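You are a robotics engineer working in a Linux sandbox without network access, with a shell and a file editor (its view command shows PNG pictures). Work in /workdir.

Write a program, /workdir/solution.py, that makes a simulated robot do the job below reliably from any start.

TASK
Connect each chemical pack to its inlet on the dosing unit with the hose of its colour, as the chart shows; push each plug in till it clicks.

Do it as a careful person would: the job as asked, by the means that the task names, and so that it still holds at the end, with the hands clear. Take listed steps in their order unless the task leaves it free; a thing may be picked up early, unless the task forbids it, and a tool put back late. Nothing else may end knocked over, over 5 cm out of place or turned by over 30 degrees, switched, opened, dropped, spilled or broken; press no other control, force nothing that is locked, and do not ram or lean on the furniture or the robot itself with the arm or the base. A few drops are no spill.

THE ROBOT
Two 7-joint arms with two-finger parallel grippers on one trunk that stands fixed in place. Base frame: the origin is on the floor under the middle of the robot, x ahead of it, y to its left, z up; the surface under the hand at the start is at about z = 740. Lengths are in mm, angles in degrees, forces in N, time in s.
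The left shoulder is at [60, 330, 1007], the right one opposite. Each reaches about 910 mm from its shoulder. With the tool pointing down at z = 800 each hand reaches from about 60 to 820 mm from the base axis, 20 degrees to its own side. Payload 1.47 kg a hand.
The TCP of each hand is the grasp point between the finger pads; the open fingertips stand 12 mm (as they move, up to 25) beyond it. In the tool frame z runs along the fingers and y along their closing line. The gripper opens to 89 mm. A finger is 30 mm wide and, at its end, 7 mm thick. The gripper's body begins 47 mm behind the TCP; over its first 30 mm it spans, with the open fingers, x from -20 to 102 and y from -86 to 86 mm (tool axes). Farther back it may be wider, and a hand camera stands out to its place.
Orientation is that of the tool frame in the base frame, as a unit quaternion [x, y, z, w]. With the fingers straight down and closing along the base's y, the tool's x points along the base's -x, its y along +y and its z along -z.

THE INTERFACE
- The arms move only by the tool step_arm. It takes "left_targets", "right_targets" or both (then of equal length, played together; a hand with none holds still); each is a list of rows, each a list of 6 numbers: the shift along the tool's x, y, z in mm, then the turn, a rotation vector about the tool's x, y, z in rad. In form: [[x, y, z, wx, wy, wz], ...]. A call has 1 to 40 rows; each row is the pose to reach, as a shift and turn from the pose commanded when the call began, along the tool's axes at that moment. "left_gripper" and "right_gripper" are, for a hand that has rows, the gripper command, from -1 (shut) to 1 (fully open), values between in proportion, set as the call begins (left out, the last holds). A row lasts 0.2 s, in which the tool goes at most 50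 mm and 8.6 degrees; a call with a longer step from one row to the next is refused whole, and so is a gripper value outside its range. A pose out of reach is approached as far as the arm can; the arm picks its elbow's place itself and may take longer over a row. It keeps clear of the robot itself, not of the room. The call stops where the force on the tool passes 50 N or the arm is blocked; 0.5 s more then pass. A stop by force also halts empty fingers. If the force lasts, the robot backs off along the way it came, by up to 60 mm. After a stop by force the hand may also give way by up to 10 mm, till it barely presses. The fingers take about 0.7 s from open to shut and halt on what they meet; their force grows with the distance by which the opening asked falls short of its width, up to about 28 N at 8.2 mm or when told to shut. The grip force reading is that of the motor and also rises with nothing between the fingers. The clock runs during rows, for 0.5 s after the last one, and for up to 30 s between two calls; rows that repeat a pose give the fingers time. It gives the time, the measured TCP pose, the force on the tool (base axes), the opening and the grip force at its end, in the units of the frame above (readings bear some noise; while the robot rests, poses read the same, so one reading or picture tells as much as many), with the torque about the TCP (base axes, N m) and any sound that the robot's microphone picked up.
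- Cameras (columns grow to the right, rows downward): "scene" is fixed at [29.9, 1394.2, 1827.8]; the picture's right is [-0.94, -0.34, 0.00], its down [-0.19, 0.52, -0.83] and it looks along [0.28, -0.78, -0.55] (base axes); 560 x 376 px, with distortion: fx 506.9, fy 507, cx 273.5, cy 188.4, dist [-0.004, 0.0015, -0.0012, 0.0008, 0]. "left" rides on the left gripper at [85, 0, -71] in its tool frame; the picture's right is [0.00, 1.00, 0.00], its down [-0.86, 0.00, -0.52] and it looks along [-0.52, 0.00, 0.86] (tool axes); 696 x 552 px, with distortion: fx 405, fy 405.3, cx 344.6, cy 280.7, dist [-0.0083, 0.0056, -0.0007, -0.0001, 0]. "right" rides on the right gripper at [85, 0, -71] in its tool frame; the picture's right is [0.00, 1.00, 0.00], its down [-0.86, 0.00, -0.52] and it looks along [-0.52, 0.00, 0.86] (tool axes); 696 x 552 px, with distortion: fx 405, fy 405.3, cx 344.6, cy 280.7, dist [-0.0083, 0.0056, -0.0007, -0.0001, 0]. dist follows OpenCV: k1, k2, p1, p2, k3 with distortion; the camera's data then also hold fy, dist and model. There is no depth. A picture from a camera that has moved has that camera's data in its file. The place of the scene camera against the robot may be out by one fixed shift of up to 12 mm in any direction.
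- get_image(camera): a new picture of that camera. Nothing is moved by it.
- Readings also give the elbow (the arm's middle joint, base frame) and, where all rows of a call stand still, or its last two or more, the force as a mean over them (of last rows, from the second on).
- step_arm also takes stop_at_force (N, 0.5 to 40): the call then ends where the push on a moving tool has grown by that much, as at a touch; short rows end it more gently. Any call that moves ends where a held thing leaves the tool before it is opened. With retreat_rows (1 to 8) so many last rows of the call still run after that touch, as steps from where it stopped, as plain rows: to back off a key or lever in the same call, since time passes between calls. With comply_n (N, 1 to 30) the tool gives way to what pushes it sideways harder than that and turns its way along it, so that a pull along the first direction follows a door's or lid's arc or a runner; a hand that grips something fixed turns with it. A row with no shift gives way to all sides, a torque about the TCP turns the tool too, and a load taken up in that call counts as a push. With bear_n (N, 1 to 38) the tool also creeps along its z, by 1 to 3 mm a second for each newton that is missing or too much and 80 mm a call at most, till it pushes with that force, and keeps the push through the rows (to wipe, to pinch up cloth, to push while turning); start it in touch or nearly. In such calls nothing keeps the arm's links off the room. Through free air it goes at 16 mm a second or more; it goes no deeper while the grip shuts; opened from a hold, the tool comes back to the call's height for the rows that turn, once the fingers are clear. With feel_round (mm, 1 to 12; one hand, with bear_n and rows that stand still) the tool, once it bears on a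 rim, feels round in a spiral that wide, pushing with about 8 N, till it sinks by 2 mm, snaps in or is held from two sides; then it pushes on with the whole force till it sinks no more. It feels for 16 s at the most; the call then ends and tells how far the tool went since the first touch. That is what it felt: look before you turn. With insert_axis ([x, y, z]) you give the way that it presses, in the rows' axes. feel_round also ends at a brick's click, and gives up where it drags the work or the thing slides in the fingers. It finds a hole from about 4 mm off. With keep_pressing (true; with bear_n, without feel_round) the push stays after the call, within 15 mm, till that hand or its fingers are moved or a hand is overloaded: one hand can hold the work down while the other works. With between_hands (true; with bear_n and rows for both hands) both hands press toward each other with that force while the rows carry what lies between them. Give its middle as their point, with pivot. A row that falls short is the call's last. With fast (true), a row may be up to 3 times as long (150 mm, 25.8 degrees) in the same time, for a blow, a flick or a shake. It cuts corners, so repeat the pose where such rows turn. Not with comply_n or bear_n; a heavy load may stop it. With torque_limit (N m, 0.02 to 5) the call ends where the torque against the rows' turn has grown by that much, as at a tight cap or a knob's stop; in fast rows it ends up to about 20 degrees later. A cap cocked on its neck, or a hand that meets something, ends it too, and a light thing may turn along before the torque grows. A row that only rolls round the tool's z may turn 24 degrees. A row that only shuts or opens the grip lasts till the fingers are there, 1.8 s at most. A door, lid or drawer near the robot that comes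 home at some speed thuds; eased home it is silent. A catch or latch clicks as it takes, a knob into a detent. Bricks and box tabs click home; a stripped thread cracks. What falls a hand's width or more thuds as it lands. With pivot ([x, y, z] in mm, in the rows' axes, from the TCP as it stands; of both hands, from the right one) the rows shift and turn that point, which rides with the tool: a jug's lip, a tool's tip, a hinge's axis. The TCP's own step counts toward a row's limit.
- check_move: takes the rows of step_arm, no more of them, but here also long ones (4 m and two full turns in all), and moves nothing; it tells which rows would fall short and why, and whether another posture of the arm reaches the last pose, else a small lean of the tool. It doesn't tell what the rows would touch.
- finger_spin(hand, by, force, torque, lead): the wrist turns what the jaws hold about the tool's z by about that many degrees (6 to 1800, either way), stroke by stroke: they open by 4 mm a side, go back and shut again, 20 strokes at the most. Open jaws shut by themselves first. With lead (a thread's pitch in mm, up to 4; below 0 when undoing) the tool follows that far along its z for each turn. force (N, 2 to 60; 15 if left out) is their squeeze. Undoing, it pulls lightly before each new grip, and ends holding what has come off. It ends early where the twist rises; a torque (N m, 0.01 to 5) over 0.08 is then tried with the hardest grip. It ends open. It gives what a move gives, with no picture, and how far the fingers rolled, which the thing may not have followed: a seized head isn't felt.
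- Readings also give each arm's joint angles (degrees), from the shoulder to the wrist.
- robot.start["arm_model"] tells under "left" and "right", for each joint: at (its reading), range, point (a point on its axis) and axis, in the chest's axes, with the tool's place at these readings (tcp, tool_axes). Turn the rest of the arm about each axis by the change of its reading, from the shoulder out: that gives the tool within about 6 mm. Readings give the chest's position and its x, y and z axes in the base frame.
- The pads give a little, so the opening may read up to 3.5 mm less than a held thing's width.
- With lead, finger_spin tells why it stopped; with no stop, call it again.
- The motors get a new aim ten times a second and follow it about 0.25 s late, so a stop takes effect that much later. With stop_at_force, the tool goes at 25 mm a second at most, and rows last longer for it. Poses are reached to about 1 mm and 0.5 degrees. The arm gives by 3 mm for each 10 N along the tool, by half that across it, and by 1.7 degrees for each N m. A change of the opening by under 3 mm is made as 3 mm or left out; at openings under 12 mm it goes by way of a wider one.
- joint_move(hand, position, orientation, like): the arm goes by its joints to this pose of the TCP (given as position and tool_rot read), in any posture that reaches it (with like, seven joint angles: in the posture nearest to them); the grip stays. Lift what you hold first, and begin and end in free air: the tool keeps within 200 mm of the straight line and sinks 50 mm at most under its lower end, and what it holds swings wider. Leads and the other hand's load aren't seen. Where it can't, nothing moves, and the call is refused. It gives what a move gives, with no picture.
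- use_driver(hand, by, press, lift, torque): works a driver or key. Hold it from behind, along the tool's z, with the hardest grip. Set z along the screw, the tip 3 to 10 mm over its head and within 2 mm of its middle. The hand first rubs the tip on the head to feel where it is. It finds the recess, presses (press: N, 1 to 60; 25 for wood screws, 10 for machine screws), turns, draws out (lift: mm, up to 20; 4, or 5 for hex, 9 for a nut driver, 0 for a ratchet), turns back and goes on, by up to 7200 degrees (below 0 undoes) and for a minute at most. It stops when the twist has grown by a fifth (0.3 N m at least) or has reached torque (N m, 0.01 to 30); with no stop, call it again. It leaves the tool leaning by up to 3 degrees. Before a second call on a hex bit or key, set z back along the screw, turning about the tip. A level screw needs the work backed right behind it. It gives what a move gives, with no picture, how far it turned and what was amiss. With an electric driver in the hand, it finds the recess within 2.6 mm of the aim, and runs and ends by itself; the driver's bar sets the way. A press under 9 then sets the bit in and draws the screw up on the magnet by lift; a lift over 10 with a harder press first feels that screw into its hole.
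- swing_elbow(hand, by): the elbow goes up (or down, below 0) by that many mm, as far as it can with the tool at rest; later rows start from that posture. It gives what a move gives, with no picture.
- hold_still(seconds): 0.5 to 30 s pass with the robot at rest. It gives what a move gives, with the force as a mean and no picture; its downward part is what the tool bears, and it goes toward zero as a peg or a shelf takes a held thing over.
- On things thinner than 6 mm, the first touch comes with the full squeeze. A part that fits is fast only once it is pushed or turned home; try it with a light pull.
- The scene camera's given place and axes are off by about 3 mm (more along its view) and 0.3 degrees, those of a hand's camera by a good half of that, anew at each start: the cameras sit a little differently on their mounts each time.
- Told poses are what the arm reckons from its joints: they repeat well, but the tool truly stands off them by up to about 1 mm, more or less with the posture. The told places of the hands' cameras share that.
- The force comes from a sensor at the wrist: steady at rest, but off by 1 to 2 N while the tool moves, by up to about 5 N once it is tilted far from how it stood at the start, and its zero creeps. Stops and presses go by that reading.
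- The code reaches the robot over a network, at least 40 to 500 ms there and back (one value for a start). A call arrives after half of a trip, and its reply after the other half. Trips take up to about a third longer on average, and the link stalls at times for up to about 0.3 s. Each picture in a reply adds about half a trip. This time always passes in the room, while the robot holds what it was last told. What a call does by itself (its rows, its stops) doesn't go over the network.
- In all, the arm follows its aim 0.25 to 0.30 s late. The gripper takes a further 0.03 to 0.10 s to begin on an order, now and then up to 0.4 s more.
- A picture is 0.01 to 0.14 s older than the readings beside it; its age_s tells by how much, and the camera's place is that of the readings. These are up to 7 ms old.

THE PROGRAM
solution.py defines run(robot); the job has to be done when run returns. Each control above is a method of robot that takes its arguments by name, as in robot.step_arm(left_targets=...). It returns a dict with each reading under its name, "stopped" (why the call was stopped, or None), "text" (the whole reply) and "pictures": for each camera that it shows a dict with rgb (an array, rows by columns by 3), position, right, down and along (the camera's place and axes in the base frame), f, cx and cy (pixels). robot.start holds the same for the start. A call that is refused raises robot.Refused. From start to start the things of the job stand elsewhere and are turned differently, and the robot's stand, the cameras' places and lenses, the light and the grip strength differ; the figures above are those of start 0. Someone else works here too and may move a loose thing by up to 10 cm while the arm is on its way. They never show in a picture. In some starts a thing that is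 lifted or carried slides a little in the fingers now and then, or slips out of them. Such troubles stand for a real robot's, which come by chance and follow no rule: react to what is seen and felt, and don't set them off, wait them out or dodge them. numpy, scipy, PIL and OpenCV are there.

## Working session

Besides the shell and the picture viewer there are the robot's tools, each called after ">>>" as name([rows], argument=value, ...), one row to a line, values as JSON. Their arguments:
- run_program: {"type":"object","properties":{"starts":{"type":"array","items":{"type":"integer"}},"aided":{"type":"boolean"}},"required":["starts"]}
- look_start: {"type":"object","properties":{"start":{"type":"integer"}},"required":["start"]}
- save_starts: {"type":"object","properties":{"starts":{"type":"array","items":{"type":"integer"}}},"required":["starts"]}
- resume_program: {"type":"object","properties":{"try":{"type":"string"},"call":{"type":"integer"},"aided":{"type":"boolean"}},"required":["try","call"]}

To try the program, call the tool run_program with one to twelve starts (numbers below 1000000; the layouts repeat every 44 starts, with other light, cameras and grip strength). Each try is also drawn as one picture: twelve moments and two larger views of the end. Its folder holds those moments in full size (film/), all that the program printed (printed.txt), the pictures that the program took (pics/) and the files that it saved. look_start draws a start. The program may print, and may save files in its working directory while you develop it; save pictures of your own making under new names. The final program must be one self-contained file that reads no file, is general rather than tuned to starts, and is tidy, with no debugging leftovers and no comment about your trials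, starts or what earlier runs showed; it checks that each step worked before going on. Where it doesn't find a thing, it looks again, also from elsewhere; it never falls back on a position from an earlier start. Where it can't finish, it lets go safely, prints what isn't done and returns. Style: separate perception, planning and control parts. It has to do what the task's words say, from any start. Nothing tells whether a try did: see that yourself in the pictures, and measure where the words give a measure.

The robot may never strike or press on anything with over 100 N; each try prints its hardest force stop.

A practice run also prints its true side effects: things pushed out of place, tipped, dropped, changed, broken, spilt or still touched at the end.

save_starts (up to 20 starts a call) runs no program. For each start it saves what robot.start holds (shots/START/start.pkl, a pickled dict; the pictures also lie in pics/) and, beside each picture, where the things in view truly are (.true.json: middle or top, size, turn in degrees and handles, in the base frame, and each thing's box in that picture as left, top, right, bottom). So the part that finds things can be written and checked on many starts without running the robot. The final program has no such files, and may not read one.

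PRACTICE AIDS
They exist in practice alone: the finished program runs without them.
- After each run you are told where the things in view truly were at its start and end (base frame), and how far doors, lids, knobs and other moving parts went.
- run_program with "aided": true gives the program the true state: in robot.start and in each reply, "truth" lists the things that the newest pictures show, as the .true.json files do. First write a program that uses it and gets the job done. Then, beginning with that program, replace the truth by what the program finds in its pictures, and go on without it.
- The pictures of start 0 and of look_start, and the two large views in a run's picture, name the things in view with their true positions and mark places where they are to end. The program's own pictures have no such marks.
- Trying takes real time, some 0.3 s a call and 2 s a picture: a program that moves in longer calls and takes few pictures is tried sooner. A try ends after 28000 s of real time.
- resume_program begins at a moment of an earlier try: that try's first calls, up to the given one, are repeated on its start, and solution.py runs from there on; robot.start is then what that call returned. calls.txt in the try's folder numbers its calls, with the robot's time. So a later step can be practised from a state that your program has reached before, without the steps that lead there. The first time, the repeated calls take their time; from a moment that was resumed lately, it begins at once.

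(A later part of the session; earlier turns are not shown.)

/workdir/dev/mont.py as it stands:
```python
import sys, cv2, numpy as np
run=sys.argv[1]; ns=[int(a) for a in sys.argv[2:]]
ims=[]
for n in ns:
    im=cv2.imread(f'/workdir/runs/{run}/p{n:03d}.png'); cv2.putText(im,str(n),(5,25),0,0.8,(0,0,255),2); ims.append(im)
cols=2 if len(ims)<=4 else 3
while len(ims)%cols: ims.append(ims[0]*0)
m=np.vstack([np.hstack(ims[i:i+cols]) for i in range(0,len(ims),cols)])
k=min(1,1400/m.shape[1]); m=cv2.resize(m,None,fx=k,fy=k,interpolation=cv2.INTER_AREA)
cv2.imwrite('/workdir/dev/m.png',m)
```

>>> run_program(starts=[88,90,92,96,98,99,102,104,106,111])

```text
start 88: the program ran to its end; ended at 2191 s after 861 calls; force stops 0; side effects: none; picture: runs/024_start88/film.png
truly, at the start (base frame, mm): red hose middle [497.0, -98.0, 745.0]; red hose plug middle [570.0, 178.0, 749.0], turned -115.0 degrees; red hose plug middle [514.0, -385.0, 749.0], turned -175.0 degrees; blue hose middle [412.0, -32.0, 744.0]; blue hose plug middle [376.0, 259.0, 749.0], turned 178.0 degrees; blue hose plug middle [450.0, -322.0, 749.0], turned 23.0 degrees; green hose middle [562.0, -14.0, 744.0]; green hose plug middle [537.0, 277.0, 749.0], turned 174.0 degrees; green hose plug middle [563.0, -306.0, 749.0], turned 40.0 degrees; yellow hose middle [520.0, 131.0, 745.0]; yellow hose plug middle [488.0, 422.0, 749.0], turned 122.0 degrees; yellow hose plug middle [584.0, -153.0, 749.0], turned -75.0 degrees
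truly, at the end (base frame, mm): red hose middle [457.0, 102.0, 762.0]; red hose plug middle [599.0, 215.0, 789.0], turned 9.0 degrees; red hose plug middle [599.0, -20.0, 790.0], turned 70.0 degrees; blue hose middle [457.0, -188.0, 764.0]; blue hose plug middle [599.0, -80.0, 790.0], turned 53.0 degrees; blue hose plug middle [600.0, -305.0, 790.0], turned 127.0 degrees; green hose middle [368.0, 103.0, 693.0]; green hose plug middle [599.0, 100.0, 790.0], turned -44.0 degrees; green hose plug middle [279.0, 98.0, 454.0], turned 161.0 degrees; yellow hose middle [434.0, 244.0, 758.0]; yellow hose plug middle [596.0, 324.0, 790.0], turned -88.0 degrees; yellow hose plug middle [486.0, 25.0, 750.0], turned -153.0 degrees; sanitiser pack middle [685.0, -195.0, 825.0], turned -90.0 degrees; detergent pack middle [686.0, 215.0, 825.0], turned -90.0 degrees; rinse aid pack middle [686.0, -305.0, 825.0], turned -90.0 degrees; descaler pack middle [686.0, 325.0, 825.0], turned -90.0 degrees
Trying anew: the fingers came down on something
test drop right 0.67
The yellow plug slipped from the right hand.
Trying anew: a move through the air was stopped
Trying anew: the fingers came down on something
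test drop right 0.79
The green plug slipped from the right hand.
Trying anew: the yellow hose cannot be pinched there
Trying anew: there is no room to lay the green plug down
Trying anew: the right arm fell short
Not done: the green hose at its pack, the yellow hose at its inlet
calls 861 real 2699 s

start 90: the program ran to its end; ended at 685 s after 386 calls; force stops 0; side effects: none; picture: runs/024_start90/film.png
truly, at the start (base frame, mm): red hose middle [382.0, 16.0, 744.0]; red hose plug middle [385.0, 309.0, 749.0], turned 94.0 degrees; red hose plug middle [379.0, -277.0, 749.0], turned 21.0 degrees; blue hose middle [312.0, 24.0, 744.0]; blue hose plug middle [305.0, 317.0, 749.0], turned 172.0 degrees; blue hose plug middle [321.0, -269.0, 749.0], turned 18.0 degrees; green hose middle [496.0, 84.0, 744.0]; green hose plug middle [523.0, 375.0, 749.0], turned 165.0 degrees; green hose plug middle [471.0, -208.0, 749.0], turned 6.0 degrees; yellow hose middle [468.0, 192.0, 744.0]; yellow hose plug middle [506.0, 483.0, 749.0], turned 163.0 degrees; yellow hose plug middle [429.0, -98.0, 749.0], turned 20.0 degrees; detergent pack middle [635.0, 265.0, 825.0], turned -90.0 degrees; descaler pack middle [635.0, 375.0, 825.0], turned -90.0 degrees
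truly, at the end (base frame, mm): red hose middle [407.0, 153.0, 764.0]; red hose plug middle [550.0, 265.0, 790.0], turned -144.0 degrees; red hose plug middle [549.0, 30.0, 790.0], turned -45.0 degrees; blue hose middle [407.0, -142.0, 764.0]; blue hose plug middle [549.0, -30.0, 790.0], turned -134.0 degrees; blue hose plug middle [550.0, -255.0, 790.0], turned 128.0 degrees; green hose middle [415.0, 5.0, 765.0]; green hose plug middle [549.0, 150.0, 790.0], turned -105.0 degrees; green hose plug middle [550.0, -145.0, 790.0], turned -129.0 degrees; yellow hose middle [411.0, 232.0, 765.0]; yellow hose plug middle [549.0, 90.0, 790.0], turned -111.0 degrees; detergent pack middle [636.0, 265.0, 825.0], turned -90.0 degrees; sanitiser pack middle [636.0, -145.0, 825.0], turned -90.0 degrees; descaler pack middle [636.0, 375.0, 825.0], turned -90.0 degrees; rinse aid pack middle [636.0, -255.0, 825.0], turned -90.0 degrees
test drop left 0.40
The blue plug slipped from the left hand.
test drop left 0.39
The green plug slipped from the left hand.
All four hoses are connected; all eight plugs clicked.
calls 386 real 767 s

start 92: the program ran to its end; ended at 799 s after 433 calls; force stops 0; side effects: none; picture: runs/024_start92/film.png
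truly, at the start (base frame, mm): red hose middle [463.0, -123.0, 745.0]; red hose plug middle [403.0, 162.0, 749.0], turned -169.0 degrees; red hose plug middle [473.0, -410.0, 749.0], turned -6.0 degrees; blue hose middle [388.0, 154.0, 744.0]; blue hose plug middle [395.0, 447.0, 749.0], turned 172.0 degrees; blue hose plug middle [385.0, -139.0, 749.0], turned 20.0 degrees; green hose middle [549.0, -87.0, 744.0]; green hose plug middle [518.0, 204.0, 749.0], turned 176.0 degrees; green hose plug middle [582.0, -379.0, 749.0], turned 19.0 degrees; yellow hose middle [446.0, -26.0, 744.0]; yellow hose plug middle [468.0, 265.0, 749.0], turned 142.0 degrees; yellow hose plug middle [430.0, -318.0, 749.0], turned 126.0 degrees; sanitiser pack middle [685.0, -195.0, 825.0], turned -90.0 degrees
truly, at the end (base frame, mm): red hose middle [456.0, 101.0, 764.0]; red hose plug middle [600.0, 215.0, 790.0], turned 29.0 degrees; red hose plug middle [599.0, -20.0, 790.0], turned -62.0 degrees; blue hose middle [457.0, -190.0, 764.0]; blue hose plug middle [599.0, -80.0, 790.0], turned -77.0 degrees; blue hose plug middle [600.0, -305.0, 790.0], turned 110.0 degrees; green hose middle [465.0, -51.0, 762.0]; green hose plug middle [599.0, 100.0, 790.0], turned 51.0 degrees; green hose plug middle [600.0, -195.0, 790.0], turned -131.0 degrees; yellow hose middle [462.0, 175.0, 767.0]; yellow hose plug middle [600.0, 325.0, 790.0], turned 38.0 degrees; yellow hose plug middle [599.0, 40.0, 790.0], turned -14.0 degrees; detergent pack middle [686.0, 215.0, 825.0], turned -90.0 degrees; sanitiser pack middle [686.0, -195.0, 825.0], turned -90.0 degrees; descaler pack middle [686.0, 325.0, 825.0], turned -90.0 degrees; rinse aid pack middle [686.0, -305.0, 825.0], turned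 -90.0 degrees
test drop right 0.93
The blue plug slipped from the right hand.
test drop right 0.16
The yellow plug slipped from the right hand.
All four hoses are connected; all eight plugs clicked.
calls 433 real 914 s

start 96: the program ran to its end; ended at 1774 s after 798 calls; force stops 0; side effects: none; picture: runs/024_start96/film.png
truly, at the start (base frame, mm): red hose middle [356.0, -69.0, 746.0]; red hose plug middle [459.0, 197.0, 749.0], turned 148.0 degrees; red hose plug middle [343.0, -356.0, 749.0], turned 7.0 degrees; blue hose middle [280.0, 73.0, 744.0]; blue hose plug middle [301.0, 365.0, 749.0], turned 166.0 degrees; blue hose plug middle [261.0, -220.0, 749.0], turned 12.0 degrees; green hose middle [401.0, -21.0, 744.0]; green hose plug middle [341.0, 265.0, 749.0], turned 150.0 degrees; green hose plug middle [463.0, -308.0, 749.0], turned 43.0 degrees; yellow hose middle [411.0, 134.0, 746.0]; yellow hose plug middle [358.0, 422.0, 749.0], turned -171.0 degrees; yellow hose plug middle [480.0, -151.0, 749.0], turned 14.0 degrees; detergent pack middle [585.0, 215.0, 825.0], turned -90.0 degrees; sanitiser pack middle [585.0, -195.0, 825.0], turned -90.0 degrees; descaler pack middle [585.0, 325.0, 825.0], turned -90.0 degrees; rinse aid pack middle [585.0, -305.0, 825.0], turned -90.0 degrees
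truly, at the end (base frame, mm): red hose middle [357.0, 94.0, 761.0]; red hose plug middle [500.0, 215.0, 790.0], turned -155.0 degrees; red hose plug middle [499.0, -20.0, 790.0], turned -160.0 degrees; blue hose middle [356.0, -188.0, 764.0]; blue hose plug middle [499.0, -80.0, 790.0], turned -82.0 degrees; blue hose plug middle [499.0, -305.0, 790.0], turned -99.0 degrees; green hose middle [365.0, -47.0, 765.0]; green hose plug middle [499.0, 100.0, 790.0], turned -37.0 degrees; green hose plug middle [500.0, -195.0, 790.0], turned -102.0 degrees; yellow hose middle [380.0, 198.0, 781.0]; yellow hose plug middle [499.0, 41.0, 790.0], turned -92.0 degrees; yellow hose plug middle [498.0, 325.0, 789.0], turned 90.0 degrees; detergent pack middle [586.0, 215.0, 825.0], turned -90.0 degrees; sanitiser pack middle [586.0, -195.0, 825.0], turned -90.0 degrees; descaler pack middle [586.0, 325.0, 825.0], turned -90.0 degrees; rinse aid pack middle [586.0, -305.0, 825.0], turned -90.0 degrees
test drop left 0.95
The blue plug slipped from the left hand.
Trying anew: the fingers came down on something
test drop left 0.50
The yellow plug slipped from the left hand.
Trying anew: a move through the air was stopped
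Trying anew: the fingers came down on something
Trying anew: a move through the air was stopped
Trying anew: the fingers came down on something
Trying anew: the fingers came down on something
Trying anew: the fingers came down on something
Trying anew: the fingers came down on something
Trying anew: the yellow hose cannot be pinched there
Trying anew: the fingers came down on something
Trying anew: the fingers came down on something
Trying anew: a move through the air was stopped
Trying anew: a move through the air was stopped
Trying anew: the fingers shut to 0.0 mm, not on 6
Trying anew: the fingers came down on something
Trying anew: the fingers came down on something
Trying anew: the fingers came down on something
Trying anew: the fingers came down on something
Trying anew: the fingers came down on something
All four hoses are connected; all eight plugs clicked.
calls 798 real 1949 s

start 98: the program ran to its end; ended at 1204 s after 569 calls; force stops 0; side effects: dosing rinse a on the floor; dosing rinse b on the floor; picture: runs/024_start98/film.png
truly, at the start (base frame, mm): red hose middle [462.0, -84.0, 745.0]; red hose plug middle [532.0, 200.0, 749.0], turned -102.0 degrees; red hose plug middle [404.0, -372.0, 749.0], turned 139.0 degrees; blue hose middle [360.0, 69.0, 744.0]; blue hose plug middle [402.0, 360.0, 749.0], turned 162.0 degrees; blue hose plug middle [319.0, -221.0, 749.0], turned 8.0 degrees; green hose middle [515.0, -17.0, 744.0]; green hose plug middle [490.0, 274.0, 749.0], turned 167.0 degrees; green hose plug middle [526.0, -309.0, 749.0], turned 38.0 degrees; yellow hose middle [428.0, 49.0, 744.0]; yellow hose plug middle [455.0, 341.0, 749.0], turned 165.0 degrees; yellow hose plug middle [402.0, -243.0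, 749.0], turned 20.0 degrees
truly, at the end (base frame, mm): red hose middle [407.0, 47.0, 765.0]; red hose plug middle [550.0, 165.0, 790.0], turned 90.0 degrees; red hose plug middle [549.0, -70.0, 790.0], turned 90.0 degrees; blue hose middle [79.0, -296.0, 10.0]; green hose middle [415.0, -98.0, 763.0]; green hose plug middle [549.0, 50.0, 790.0], turned 11.0 degrees; green hose plug middle [550.0, -245.0, 790.0], turned -159.0 degrees; yellow hose middle [411.0, 127.0, 769.0]; yellow hose plug middle [550.0, 275.0, 790.0], turned -5.0 degrees; yellow hose plug middle [549.0, -10.0, 790.0], turned -28.0 degrees; detergent pack middle [636.0, 165.0, 825.0], turned -90.0 degrees; sanitiser pack middle [636.0, -245.0, 825.0], turned -90.0 degrees; rinse aid pack middle [635.0, -355.0, 825.0], turned -90.0 degrees; descaler pack middle [636.0, 275.0, 825.0], turned -90.0 degrees
test drop right 0.39
The blue plug slipped from the right hand.
Trying anew: the fingers came down on something
Trying anew: a move through the air was stopped
Trying anew: a move through the air was stopped
Trying anew: the fingers came down on something
Trying anew: the fingers came down on something
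Trying anew: a move through the air was stopped
Trying anew: the left arm fell short
test drop right 0.90
The yellow plug slipped from the right hand.
Not done: the blue hose at its pack, the blue hose at its inlet
calls 569 real 1300 s

start 99: the program ran to its end; ended at 802 s after 425 calls; force stops 0; side effects: none; picture: runs/024_start99/film.png
truly, at the start (base frame, mm): red hose middle [343.0, -80.0, 745.0]; red hose plug middle [369.0, 212.0, 749.0], turned -96.0 degrees; red hose plug middle [327.0, -372.0, 749.0], turned 139.0 degrees; blue hose middle [319.0, 104.0, 744.0]; blue hose plug middle [341.0, 396.0, 749.0], turned 167.0 degrees; blue hose plug middle [299.0, -188.0, 749.0], turned 12.0 degrees; green hose middle [430.0, 45.0, 744.0]; green hose plug middle [449.0, 337.0, 749.0], turned 166.0 degrees; green hose plug middle [413.0, -247.0, 749.0], turned 9.0 degrees; yellow hose middle [356.0, 11.0, 744.0]; yellow hose plug middle [353.0, 304.0, 749.0], turned 140.0 degrees; yellow hose plug middle [358.0, -282.0, 749.0], turned 88.0 degrees; sanitiser pack middle [585.0, -195.0, 825.0], turned -90.0 degrees; detergent pack middle [585.0, 215.0, 825.0], turned -90.0 degrees
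truly, at the end (base frame, mm): red hose middle [371.0, 60.0, 765.0]; red hose plug middle [500.0, 215.0, 790.0], turned -4.0 degrees; red hose plug middle [499.0, -20.0, 790.0], turned -174.0 degrees; blue hose middle [381.0, -169.0, 767.0]; blue hose plug middle [499.0, -79.0, 790.0], turned 96.0 degrees; blue hose plug middle [500.0, -305.0, 790.0], turned -172.0 degrees; green hose middle [380.0, -77.0, 764.0]; green hose plug middle [499.0, 100.0, 790.0], turned 115.0 degrees; green hose plug middle [500.0, -195.0, 790.0], turned 175.0 degrees; yellow hose middle [397.0, 124.0, 776.0]; yellow hose plug middle [500.0, 324.0, 790.0], turned -86.0 degrees; yellow hose plug middle [499.0, 40.0, 790.0], turned -52.0 degrees; detergent pack middle [586.0, 215.0, 825.0], turned -90.0 degrees; sanitiser pack middle [586.0, -195.0, 825.0], turned -90.0 degrees; descaler pack middle [586.0, 325.0, 825.0], turned -90.0 degrees; rinse aid pack middle [586.0, -305.0, 825.0], turned -90.0 degrees
test drop left 0.91
The yellow plug slipped from the left hand.
test drop left 0.92
The blue plug slipped from the left hand.
Trying anew: the blue plug is hemmed in
All four hoses are connected; all eight plugs clicked.
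calls 425 real 938 s

start 102: the program ran to its end; ended at 738 s after 397 calls; force stops 0; side effects: none; picture: runs/024_start102/film.png
truly, at the start (base frame, mm): red hose middle [344.0, -10.0, 745.0]; red hose plug middle [373.0, 281.0, 749.0], turned -100.0 degrees; red hose plug middle [338.0, -302.0, 749.0], turned 134.0 degrees; blue hose middle [285.0, -82.0, 744.0]; blue hose plug middle [283.0, 211.0, 749.0], turned 171.0 degrees; blue hose plug middle [288.0, -375.0, 749.0], turned 16.0 degrees; green hose middle [444.0, 91.0, 744.0]; green hose plug middle [424.0, 383.0, 749.0], turned 174.0 degrees; green hose plug middle [466.0, -202.0, 749.0], turned 16.0 degrees; yellow hose middle [348.0, 62.0, 744.0]; yellow hose plug middle [335.0, 355.0, 749.0], turned 159.0 degrees; yellow hose plug middle [363.0, -230.0, 749.0], turned 78.0 degrees; sanitiser pack middle [585.0, -195.0, 825.0], turned -90.0 degrees; detergent pack middle [585.0, 215.0, 825.0], turned -90.0 degrees; descaler pack middle [585.0, 325.0, 825.0], turned -90.0 degrees; rinse aid pack middle [585.0, -305.0, 825.0], turned -90.0 degrees
truly, at the end (base frame, mm): red hose middle [357.0, 102.0, 763.0]; red hose plug middle [500.0, 215.0, 790.0], turned -90.0 degrees; red hose plug middle [499.0, -20.0, 790.0], turned -92.0 degrees; blue hose middle [357.0, -191.0, 764.0]; blue hose plug middle [499.0, -80.0, 790.0], turned 159.0 degrees; blue hose plug middle [500.0, -305.0, 790.0], turned -141.0 degrees; green hose middle [365.0, -45.0, 763.0]; green hose plug middle [499.0, 100.0, 790.0], turned -58.0 degrees; green hose plug middle [500.0, -195.0, 790.0], turned 180.0 degrees; yellow hose middle [361.0, 177.0, 769.0]; yellow hose plug middle [499.0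, 40.0, 790.0], turned -68.0 degrees; detergent pack middle [586.0, 215.0, 825.0], turned -90.0 degrees; sanitiser pack middle [586.0, -195.0, 825.0], turned -90.0 degrees; rinse aid pack middle [586.0, -305.0, 825.0], turned -90.0 degrees; descaler pack middle [586.0, 325.0, 825.0], turned -90.0 degrees
test drop left 0.99
The red plug slipped from the left hand.
test drop left 0.43
The blue plug slipped from the left hand.
All four hoses are connected; all eight plugs clicked.
calls 397 real 824 s

start 104: the program ran to its end; ended at 639 s after 369 calls; force stops 0; side effects: none; picture: runs/024_start104/film.png
truly, at the start (base frame, mm): red hose middle [351.0, -100.0, 744.0]; red hose plug middle [300.0, 189.0, 749.0], turned 105.0 degrees; red hose plug middle [402.0, -389.0, 749.0], turned 31.0 degrees; blue hose middle [267.0, -45.0, 744.0]; blue hose plug middle [256.0, 248.0, 749.0], turned 173.0 degrees; blue hose plug middle [279.0, -338.0, 749.0], turned 18.0 degrees; green hose middle [409.0, 108.0, 744.0]; green hose plug middle [393.0, 400.0, 749.0], turned 151.0 degrees; green hose plug middle [423.0, -185.0, 749.0], turned 39.0 degrees; yellow hose middle [442.0, -64.0, 744.0]; yellow hose plug middle [445.0, 229.0, 749.0], turned 132.0 degrees; yellow hose plug middle [440.0, -357.0, 749.0], turned 69.0 degrees; detergent pack middle [585.0, 215.0, 825.0], turned -90.0 degrees; sanitiser pack middle [585.0, -195.0, 825.0], turned -90.0 degrees; descaler pack middle [585.0, 325.0, 825.0], turned -90.0 degrees
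truly, at the end (base frame, mm): red hose middle [357.0, 102.0, 762.0]; red hose plug middle [500.0, 215.0, 790.0], turned -157.0 degrees; red hose plug middle [499.0, -20.0, 790.0], turned 164.0 degrees; blue hose middle [357.0, -190.0, 764.0]; blue hose plug middle [499.0, -80.0, 790.0], turned 153.0 degrees; blue hose plug middle [500.0, -305.0, 790.0], turned -107.0 degrees; green hose middle [365.0, -45.0, 763.0]; green hose plug middle [499.0, 100.0, 790.0], turned -7.0 degrees; green hose plug middle [500.0, -195.0, 790.0], turned -168.0 degrees; yellow hose middle [361.0, 179.0, 767.0]; yellow hose plug middle [500.0, 325.0, 790.0], turned 128.0 degrees; yellow hose plug middle [499.0, 40.0, 790.0], turned 83.0 degrees; sanitiser pack middle [586.0, -195.0, 825.0], turned -90.0 degrees; detergent pack middle [586.0, 215.0, 825.0], turned -90.0 degrees; rinse aid pack middle [586.0, -305.0, 825.0], turned -90.0 degrees; descaler pack middle [586.0, 325.0, 825.0], turned -90.0 degrees
test drop right 0.07
The blue plug slipped from the right hand.
test drop right 0.34
The yellow plug slipped from the right hand.
All four hoses are connected; all eight plugs clicked.
calls 369 real 763 s

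start 106: the program ran to its end; ended at 1166 s after 525 calls; force stops 0; side effects: none; picture: runs/024_start106/film.png
truly, at the start (base frame, mm): red hose middle [391.0, -178.0, 745.0]; red hose plug middle [354.0, 113.0, 749.0], turned -170.0 degrees; red hose plug middle [423.0, -469.0, 749.0], turned 5.0 degrees; blue hose middle [377.0, 79.0, 745.0]; blue hose plug middle [436.0, 366.0, 749.0], turned 38.0 degrees; blue hose plug middle [301.0, -203.0, 749.0], turned 150.0 degrees; green hose middle [488.0, -21.0, 745.0]; green hose plug middle [433.0, 264.0, 749.0], turned -68.0 degrees; green hose plug middle [484.0, -311.0, 749.0], turned 2.0 degrees; yellow hose middle [481.0, 109.0, 744.0]; yellow hose plug middle [541.0, 394.0, 749.0], turned 175.0 degrees; yellow hose plug middle [418.0, -176.0, 749.0], turned 141.0 degrees; detergent pack middle [635.0, 165.0, 825.0], turned -90.0 degrees; sanitiser pack middle [635.0, -245.0, 825.0], turned -90.0 degrees; descaler pack middle [635.0, 275.0, 825.0], turned -90.0 degrees
truly, at the end (base frame, mm): red hose middle [413.0, 28.0, 764.0]; red hose plug middle [550.0, 165.0, 790.0], turned 90.0 degrees; red hose plug middle [549.0, -70.0, 790.0], turned 91.0 degrees; blue hose middle [416.0, -212.0, 763.0]; blue hose plug middle [549.0, -129.0, 790.0], turned -50.0 degrees; blue hose plug middle [550.0, -354.0, 790.0], turned -102.0 degrees; green hose middle [416.0, -84.0, 764.0]; green hose plug middle [548.0, 50.0, 790.0], turned 141.0 degrees; green hose plug middle [550.0, -244.0, 790.0], turned -175.0 degrees; yellow hose middle [414.0, 145.0, 763.0]; yellow hose plug middle [550.0, 275.0, 790.0], turned -90.0 degrees; yellow hose plug middle [549.0, -10.0, 790.0],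 turned -89.0 degrees; detergent pack middle [636.0, 165.0, 825.0], turned -90.0 degrees; sanitiser pack middle [636.0, -245.0, 825.0], turned -90.0 degrees; descaler pack middle [636.0, 275.0, 825.0], turned -90.0 degrees; rinse aid pack middle [636.0, -355.0, 825.0], turned -90.0 degrees
test drop right 0.76
The blue plug slipped from the right hand.
test drop right 0.05
The red plug slipped from the right hand.
Trying anew: the fingers came down on something
Trying anew: the yellow plug is hemmed in
Trying anew: the left arm fell short
Trying anew: the left arm fell short
All four hoses are connected; all eight plugs clicked.
calls 525 real 1277 s

start 111: the program ran to its end; ended at 1155 s after 611 calls; force stops 0; side effects: none; picture: runs/024_start111/film.png
truly, at the start (base frame, mm): red hose middle [421.0, -133.0, 744.0]; red hose plug middle [480.0, 150.0, 749.0], turned 53.0 degrees; red hose plug middle [412.0, -425.0, 749.0], turned 24.0 degrees; blue hose middle [311.0, -30.0, 744.0]; blue hose plug middle [271.0, 260.0, 749.0], turned 178.0 degrees; blue hose plug middle [353.0, -320.0, 749.0], turned 24.0 degrees; green hose middle [422.0, 107.0, 745.0]; green hose plug middle [407.0, 398.0, 749.0], turned 171.0 degrees; green hose plug middle [480.0, -179.0, 749.0], turned -22.0 degrees; yellow hose middle [391.0, -19.0, 744.0]; yellow hose plug middle [385.0, 274.0, 749.0], turned 144.0 degrees; yellow hose plug middle [397.0, -312.0, 749.0], turned 156.0 degrees; sanitiser pack middle [585.0, -195.0, 825.0], turned -90.0 degrees; detergent pack middle [585.0, 215.0, 825.0], turned -90.0 degrees; descaler pack middle [585.0, 325.0, 825.0], turned -90.0 degrees; rinse aid pack middle [585.0, -305.0, 825.0], turned -90.0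 degrees
truly, at the end (base frame, mm): red hose middle [295.0, 126.0, 733.0]; red hose plug middle [142.0, 126.0, 549.0], turned 122.0 degrees; red hose plug middle [500.0, 215.0, 790.0], turned -90.0 degrees; blue hose middle [391.0, -150.0, 769.0]; blue hose plug middle [498.0, -80.0, 790.0], turned 162.0 degrees; blue hose plug middle [499.0, -305.0, 790.0], turned -115.0 degrees; green hose middle [366.0, -38.0, 762.0]; green hose plug middle [499.0, 100.0, 790.0], turned -139.0 degrees; green hose plug middle [500.0, -195.0, 790.0], turned -105.0 degrees; yellow hose middle [363.0, 178.0, 763.0]; yellow hose plug middle [500.0, 325.0, 790.0], turned 104.0 degrees; yellow hose plug middle [499.0, 40.0, 790.0], turned -40.0 degrees; detergent pack middle [586.0, 215.0, 825.0], turned -90.0 degrees; sanitiser pack middle [586.0, -195.0, 825.0], turned -90.0 degrees; descaler pack middle [586.0, 325.0, 825.0], turned -90.0 degrees; rinse aid pack middle [586.0, -305.0, 825.0], turned -90.0 degrees
test drop left 0.10
The red plug slipped from the left hand.
Trying anew: the fingers came down on something
Trying anew: the fingers came down on something
Trying anew: the fingers came down on something
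test drop left 0.45
The yellow plug slipped from the left hand.
Not done: the red hose at its inlet
calls 611 real 1410 s
```

```bash
cd /workdir; echo natural:; grep -l "left the tool" runs/01[4-9]_*/log.txt runs/02[1-3]_*/log.txt | wc -l; grep -h "left the tool" runs/019_*/log.txt runs/02[1-3]_*/log.txt | cut -c1-90; ls -d runs/019_* runs/02[1-3]_* | wc -l; cat dev/hl.sh; grep -v "^#[0-9]*    \. [lr] \|fit table\|held \|hole \|descend\|standoff\|place \|order \|tangle\|< push\|> enter\|> press_home\|inspect_plug\|make_safe" runs/024_start111/log.txt | cut -c1-190 | sed -n '5,200p'
```

```text
natural:
2
#32    . l 12 P(434.0 118.3 802.4|85.1 -0.2 -0.0) F [0.1 0.0 0.2] o0.0 J 141 -24 -112 135 
48
#!/bin/bash
# hl.sh run [from to]: terse log
awk -v a=${2:-0} -v b=${3:-99999} '{n=substr($1,2)+0; if(n>=a&&n<=b) print}' /workdir/runs/$1/log.txt | grep -v '  \. \|fit table\|descend 0.00\|hoses_in_order\|> enter\|> press_home\|> connect\|camera_error\|find_packs\|read_chart\|< inspect_plug\|fit socket' | sed 's/Grasp//g; s/\.[0-9]\([ |)]\)/\1/g' | cut -c1-${4:-170}
#24 < look_over Scene(r:480,145/72 y:386,269/91 b:272,256/98 g:478,-177/-72 y:396,-310/-89 b:352,-317/-82 g:408,393/89 r:411,-422/-89)
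#24 < next_grasps (Grasp(shift green right P(465.1 -171.8 771.8|-72.7 -1.0 25.0) c5.7 b0))
#41 < look_over Scene(y:386,270/90 b:272,256/98 g:355,-179/-95 r:480,145/72 b:352,-318/-83 g:408,396/91 r:411,-422/-89 y:396,-310/-89)
#41 < next_grasps (Grasp(drag red left P(428.6 12.3 765.9|68.9 -0.0 0.0) c16.8 b143))
#44 < inspect_hose Grasp(drag red left P(424.6 -7.7 765.9|74.2 -0.0 0.0) c17.6 b163)
#57 < look_over Scene(y:386,270/91 b:272,256/98 g:355,-180/-96 r:384,149/76 b:352,-318/-83 g:408,396/91 y:396,-310/-89 r:421,-417/-85)
#57 < next_grasps (Grasp(shift yellow right P(395.8 -309.6 772.7|-89.0 0.1 0.0) c1.7 b0))
#74 < look_over Scene(r:366,154/84 b:272,256/98 g:355,-179/-98 y:382,87/90 b:352,-317/-82 g:408,396/90 y:380,-490/-89 r:414,-420/-83)
#74 < next_grasps (Grasp(shift blue right P(348.4 -317.8 769.0|-82.2 0.1 10.0) c1.1 b0))
#91 < look_over Scene(b:273,251/99 g:355,-179/-98 r:366,154/84 b:319,-326/-84 y:382,87/90 g:408,396/90 y:380,-490/-89 r:413,-420/-83)
#91 < next_grasps (Grasp(plug blue left P(275.3 238.3 770.6|98.7 25.4 0.0) c0.0 b0), Grasp(plug blue right P(317.9 -313.8 770.5|-84.1 26.1 0.0) c0.0 b0))
#107 > connect ()
#156 < look_over Scene(g:355,-179/-98 r:367,154/84 y:382,87/90 g:408,396/90 y:380,-490/-89 r:414,-420/-83)
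#156 < next_grasps (Grasp(plug red left P(365.3 141.7 770.5|84.2 25.8 0.0) c0.0 b0), Grasp(plug red right P(412.1 -407.2 770.5|-82.9 25.9 0.0) c0.0 b0))
#173 > connect ()
#174 DROP left 0.10 P(364.9 139.8 795.4|83.4 26.2 -0.1)
#176 TROUBLE a move through the air was stopped
#176 TROUBLE the red plug slipped from the left hand
#176 > connect_alone (Hold(right red-inlet@[510.3 -21.0 789.5]:empty P(-1.8 -0.0 25.3|-0.0 -26.0 0.0)))
#200 > withdraw (Hold(right red-inlet@[510.3 -20.2 789.5]:entered P(-1.9 0.0 25.2|-0.0 -26.0 0.0)))
#222 > withdraw (Hold(right red-inlet@[510.3 -20.2 789.6]:entered P(-1.9 0.0 25.2|-0.0 -26.5 0.0)))
#249 > press_again (red-inlet@[510.3 -20.2 789.7]:entered)
#251 < check_socket 10.00
#254 TROUBLE the fingers came down on something
#257 > press_again (red-inlet@[510.3 -20.2 789.7]:entered)
#259 < check_socket 12.00
#269 > press_again (red-inlet@[510.3 -20.2 789.7]:entered)
#271 < check_socket 11.25
#281 < look_over Scene(g:380,-181/-91 y:382,87/90 g:408,396/90 y:380,-490/-90)
#281 < next_grasps (Grasp(drag red left P(241.6 -11.2 765.9|-166.9 -0.0 0.0) c27.6 b325))
#285 < inspect_hose Grasp(drag red left P(264.6 -20.2 765.9|174.7 -0.0 0.0) c24.9 b345)
#297 > unwind (left)
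#301 < look_over Scene(g:380,-181/-92 y:377,87/93 g:408,396/89 y:380,-490/-90)
#301 < next_grasps (Grasp(drag red left P(234.6 -13.5 765.9|138.9 -0.0 0.0) c27.0 b318))
#305 < inspect_hose Grasp(drag red left P(257.6 2.5 765.9|-174.7 -0.0 0.0) c24.6 b325)
#308 TROUBLE the fingers came down on something
#311 > unwind (left)
#315 < look_over Scene(g:380,-181/-91 y:377,87/94 g:408,396/89 y:380,-490/-90)
#315 < next_grasps (Grasp(drag red left P(236.6 -29.5 765.9|144.1 -0.0 0.0) c26.7 b320))
#319 < inspect_hose Grasp(drag red left P(266.6 -10.5 765.9|-173.9 -0.0 0.0) c25.0 b333)
#322 TROUBLE the fingers came down on something
#325 > unwind (left)
#329 < look_over Scene(y:377,88/93 g:380,-181/-92 g:408,396/89 y:380,-490/-90)
#329 < next_grasps (Grasp(drag red left P(246.6 -32.7 765.9|153.3 -0.0 0.0) c24.7 b330))
#333 < inspect_hose Grasp(drag red left P(266.6 -14.7 765.9|-177.0 -0.0 0.0) c25.1 b340)
#344 > unwind (left)
#346 HEARD thud
#348 < look_over Scene(r:441,135/-103 g:380,-181/-92 y:377,87/93 g:409,396/91 y:380,-490/-90)
#348 < next_grasps (Grasp(shift red right P(441.4 135.5 767.5|-103.4 0.1 0.0) c7.2 b0))
#366 HEARD thud
#369 < look_over Scene(g:379,-181/-91 r:344,88/-30 g:409,396/91 y:378,87/93 y:380,-490/-90)
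#369 < next_grasps (Grasp(plug red left P(333.2 94.5 770.5|-29.9 26.0 0.0) c6.0 b0))
#378 > connect ()
#404 < look_over Scene(g:380,-181/-92 y:378,87/93 g:409,396/91 y:380,-490/-90)
#404 < next_grasps (Grasp(shift green right P(379.8 -180.9 772.9|-91.6 0.7 0.0) c1.8 b0))
#421 < look_over Scene(g:421,-214/-90 y:378,87/93 g:404,365/90 y:380,-490/-90)
#421 < next_grasps (Grasp(plug yellow left P(378.8 74.8 770.5|92.9 26.0 0.0) c0.0 b0), Grasp(plug yellow right P(380.3 -477.4 770.5|-90.2 26.1 0.0) c0.0 b0))
#438 > connect ()
#439 DROP left 0.45 P(288.5 149.4 950.4|56.8 25.6 -0.0)
#440 HEARD thud
#441 TROUBLE a move through the air was stopped
#441 TROUBLE the yellow plug slipped from the left hand
#441 > connect_alone (Hold(right yellow-inlet@[510.4 39.2 789.5]:empty P(-1.8 -0.0 25.1|-0.0 -25.8 0.0)))
#469 < look_over Scene(g:420,-214/-90 y:278,254/44 g:404,365/90)
#469 < next_grasps (Grasp(plug yellow left P(269.2 245.6 770.6|44.5 25.7 -0.0) c2.0 b0))
#477 > connect ()
#504 < look_over Scene(g:420,-214/-90 g:404,365/91)
#504 < next_grasps (Grasp(shift green left P(404.1 364.6 767.5|90.5 0.1 0.0) c0.0 b0))
#521 < look_over Scene(g:422,-210/-89 g:369,365/92)
#521 < next_grasps (Grasp(plug green left P(369.6 352.3 770.5|92.0 26.1 0.0) c0.0 b0), Grasp(plug green right P(421.5 -197.8 770.6|-89.0 25.7 0.0) c0.0 b0))
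#537 > connect ()
#588 < look_over Scene()
#588 < next_grasps ()
#591 < look_over Scene()
#591 < next_grasps ()
#591 > check_all ()
#603 > unwind (right)
#607 < look_over Scene()
#607 < next_grasps ()
#610 < look_over Scene()
#610 < next_grasps ()
#611 END
```

```bash
cd /workdir && awk '{n=substr($1,2)+0; if(n>=177&&n<=202 || n>=249&&n<=279) print}' runs/024_start111/log.txt | sed 's/ J .*t[0-9]*\/[0-9]*//' | cut -c1-150; python3 dev/mont.py 024_start111 180 251 259 280
```

```text
#177    . l 3 P(365.0 139.8 795.5|83.4 26.1 -0.1) F [0.7 -0.5 -0.8] o27.9  
#178    . l 6 P(361.6 113.5 849.2|83.4 26.1 -0.2) F [0.7 -0.5 -0.6] o27.9  
#179    . l 6 P(361.7 113.2 1030.5|83.5 26.0 -0.2) F [0.8 -0.3 -0.5] o27.9  
#180    . l 10 P(329.3 419.4 1100.9|40.0 -0.0 0.0) F [0.8 -1.0 -0.4] o27.9  
#181    . r 16 P(408.4 -20.7 801.5|0.1 26.1 0.1) F [-1.3 -0.9 -0.7] o17.7  
#182 held 182 red P(0.1 0.0 0.2|0.0 0.0 0.0)
#182 hole 182 [0.0 0.8 0.0]
#182 > enter (Hold(right red-inlet@[510.3 -20.2 789.5]:empty P(-1.9 0.0 25.2|-0.0 -26.0 0.0)))
#183    . r 3 P(464.7 -20.6 811.7|-0.1 25.9 0.0) F [-4.2 -0.5 -0.9] o17.7  
#184    . r 8 P(471.1 -19.9 811.2|0.1 25.9 -0.0) F [-5.6 -0.7 0.4] o17.7 stopped in row 8 (right hand): the force on the tool changed by as much as wa
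#185    . r 2 P(471.5 -20.0 811.6|0.2 25.5 -0.1) F [-7.1 -0.1 -2.0] o17.7  
#186    . r 2 P(472.2 -19.5 811.7|-0.1 25.8 -0.2) F [-8.0 0.1 -2.7] o17.7  
#187    . r 2 P(472.9 -20.0 811.5|-0.1 25.7 -0.2) F [-10.3 -0.5 -2.1] o17.7  
#188    . r 2 P(473.4 -20.2 811.6|0.4 25.7 0.0) F [-11.2 0.0 -3.0] o17.7  
#189    . r 2 P(475.7 -19.9 811.3|-0.0 26.2 -0.1) F [-10.6 0.5 -4.6] o17.7  
#190    . r 2 P(476.0 -19.9 811.3|-0.0 26.1 -0.1) F [-13.2 0.0 -4.4] o17.7  
#191    . r 2 P(476.2 -20.0 811.6|-0.0 25.7 0.0) F [-13.0 -0.5 -3.9] o17.7  
#192    . r 2 P(476.3 -20.0 811.8|-0.0 25.7 0.0) F [-15.5 -0.6 -3.4] o17.7  
#193    . r 2 P(476.7 -19.7 811.6|-0.3 25.8 -0.3) F [-18.7 -2.5 -2.3] o17.7  
#193 < push empty depth 7.12 F [-14.5 -2.0 -1.4]
#193 > press_home (Hold(right red-inlet@[510.3 -20.2 789.5]:entered P(-1.9 0.0 25.2|-0.0 -26.0 0.0)))
#194    . r 2 P(477.2 -19.8 811.6|0.1 25.7 -0.1) F [-21.1 -2.3 -2.7] o17.7  
#195    . r 2 P(477.4 -19.9 811.8|0.2 25.5 -0.1) F [-23.1 -1.7 -3.6] o17.7  
#196    . r 2 P(477.6 -19.8 811.6|0.1 25.7 -0.2) F [-25.2 -2.4 -2.9] o17.7  
#197    . r 2 P(477.8 -19.8 811.7|0.0 25.7 -0.4) F [-27.2 -3.3 -2.0] o17.7  
#198    . r 2 P(478.0 -19.8 811.7|-0.0 25.8 0.0) F [-30.6 -3.7 -2.3] o17.7  
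#199    . r 2 P(478.2 -19.7 811.7|0.1 25.7 -0.0) F [-31.2 -2.1 -2.3] o17.7  
#200    . r 2 P(478.4 -19.4 811.8|0.2 25.8 -0.2) F [-34.5 -3.0 -2.6] o17.7  
#200 < push entered depth 8.82 F [-30.3 -2.5 -1.7]
#200 > withdraw (Hold(right red-inlet@[510.3 -20.2 789.5]:entered P(-1.9 0.0 25.2|-0.0 -26.0 0.0)))
#201    . r 2 P(477.7 -19.4 810.6|-0.1 27.3 0.4) F [-15.3 -0.8 -0.7] o17.7  
#202    . r 2 P(476.7 -19.7 810.5|-0.2 27.7 0.6) F [-8.6 0.4 -0.7] o17.7  
#249    . r 6 P(448.9 -20.8 863.9|-0.3 28.1 0.8) F [-0.2 0.0 -0.4] o27.6  
#249 > press_again (red-inlet@[510.3 -20.2 789.7]:entered)
#250    . r 1 P(455.8 -19.7 880.9|-0.3 26.0 0.2) F [0.0 0.6 0.0] o27.6  
#251 standoff 251 red 10.00
#251 < check_socket 10.00
#252    . r 1 P(446.1 -19.8 865.8|-0.3 26.1 0.1) F [-0.1 0.1 0.0] o27.6  
#253    . r 11 P(468.6 -20.8 818.7|-0.0 25.9 -0.1) F [-1.5 -0.6 1.7] o27.6  
#254    . r 6 P(469.9 -20.6 814.2|-0.0 25.9 -0.1) F [-2.5 -0.8 2.6] o27.6 stopped in row 6 (right hand): the force on the tool changed by as much as w
#254 < descend 3.45
#254 TROUBLE the fingers came down on something
#254 > make_safe ()
#255    . r 3 P(469.9 -20.7 813.8|-0.0 25.9 -0.1) F [-2.0 -0.4 2.1] o27.6  
#256    . r 5 P(443.7 -20.1 866.7|0.1 26.0 -0.0) F [-0.3 0.1 -0.4] o27.6  
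#257    . r 5 P(443.7 -20.3 1029.6|0.1 25.9 -0.0) F [-0.5 0.3 0.0] o27.6  
#257 > press_again (red-inlet@[510.3 -20.2 789.7]:entered)
#258    . r 5 P(455.4 -20.1 880.6|-0.2 26.3 0.1) F [-0.4 0.2 -0.1] o27.6  
#259 standoff 259 red 12.00
#259 < check_socket 12.00
#260    . r 1 P(443.9 -20.0 865.7|-0.1 26.3 0.0) F [-0.2 0.0 0.1] o27.6  
#261    . r 11 P(466.2 -19.9 818.1|-0.1 26.2 0.0) F [-2.1 -0.3 0.9] o27.6  
#262    . r 6 P(468.7 -20.6 811.4|-0.1 26.0 -0.1) F [-3.4 -0.9 1.8] o27.6  
#262 < descend 0.00
#263    . r 3 P(465.0 -20.1 812.2|0.1 25.5 -0.5) F [-11.2 -3.1 5.5] o9.3  
#263 > press_home (Hold(right red-inlet@[510.3 -20.2 789.7]:entered P(-3.8 0.0 25.7|-0.0 -26.0 0.0)))
#264    . r 2 P(464.5 -20.4 812.5|0.1 25.7 -0.5) F [-7.3 -2.7 5.1] o8.1  
#265    . r 2 P(464.4 -20.7 812.5|0.0 25.8 -0.4) F [-6.2 -2.1 5.7] o8.1  
#266    . r 2 P(464.2 -20.9 812.9|0.0 25.8 -0.4) F [-6.7 -2.2 4.6] o6.8  
#267    . r 2 P(464.0 -21.3 813.3|-0.1 25.9 -0.3) F [-4.4 -2.3 4.1] o5.9  
#268    . r 3 P(464.1 -20.8 813.8|-0.1 25.8 -0.6) F [-0.2 0.7 0.4] o27.6  
#269    . r 5 P(438.9 -20.9 865.5|-0.1 26.0 0.1) F [-0.3 0.2 -0.2] o27.9  
#269 > press_again (red-inlet@[510.3 -20.2 789.7]:entered)
#270    . r 1 P(454.6 -19.9 880.8|-0.2 26.0 0.1) F [-0.5 0.2 -0.2] o27.9  
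#271 standoff 271 red 11.25
#271 < check_socket 11.25
#272    . r 1 P(444.3 -20.2 865.8|0.2 26.0 -0.1) F [-0.1 -0.1 0.0] o27.9  
#273    . r 11 P(467.2 -20.4 818.6|0.2 25.9 -0.1) F [-0.4 0.1 0.0] o27.9  
#274    . r 6 P(470.3 -20.5 811.3|-0.2 25.8 -0.1) F [-2.1 -0.2 1.8] o27.9  
#274 < descend 0.00
#275    . r 3 P(469.7 -20.3 812.0|-0.2 25.8 -0.2) F [-3.0 -1.1 2.9] o14.3  
#275 > press_home (Hold(right red-inlet@[510.3 -20.2 789.7]:entered P(-3.8 0.0 25.7|-0.0 -26.0 0.0)))
#276    . r 3 P(469.8 -20.0 812.3|-0.2 25.8 -0.2) F [-0.2 0.4 0.7] o27.9  
#277    . r 5 P(443.9 -20.4 864.9|-0.1 25.8 -0.2) F [-0.3 -0.1 -0.3] o27.9  
#278    . r 5 P(443.4 -20.4 1029.4|-0.0 25.8 -0.1) F [-0.4 -0.1 0.0] o27.9  
#279    . l 8 P(380.3 239.0 1069.4|7.9 -15.0 0.3) F [0.7 -1.2 0.0] o88.7  
#279    . r 8 P(378.5 -220.2 1069.0|-8.0 -14.9 0.1) F [-0.4 -0.2 -0.5] o88.7  [ WARN:0@0.011] global loadsave.cpp:275 findDecoder imread_('/workdir/runs/024_start111/p180.png'): can't open/read file: check file path/integrity
Traceback (most recent call last):
  File "/workdir/dev/mont.py", line 8, in <module>
    m=np.vstack([np.hstack(ims[i:i+cols]) for i in range(0,len(ims),cols)])
                 ~~~~~~~~~^^^^^^^^^^^^^^^
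ValueError: all the input arrays must have same number of dimensions, but the array at index 0 has 1 dimension(s) and the array at index 1 has 3 dimension(s)
```

View /workdir/dev/m.png

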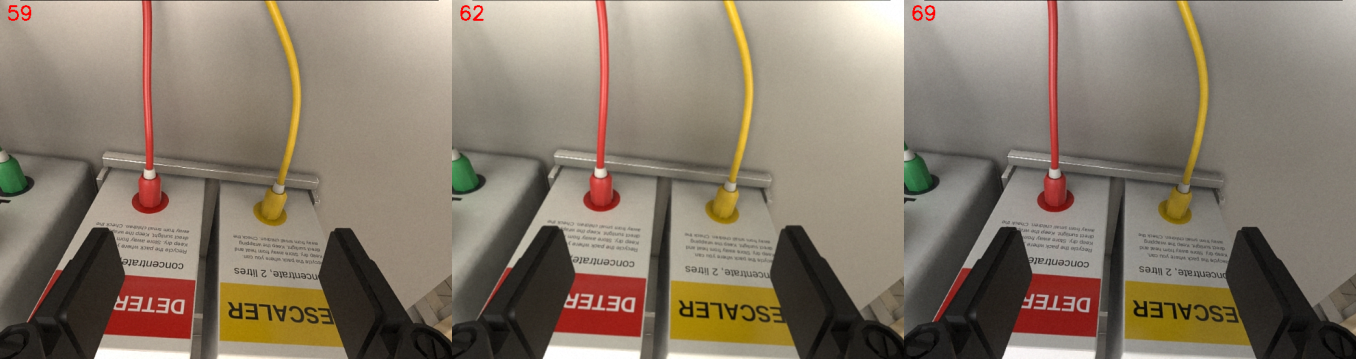

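```bash
cd /workdir && python3 dev/mont.py 024_start111 182 251 259 281
```

```text
(no output)
```

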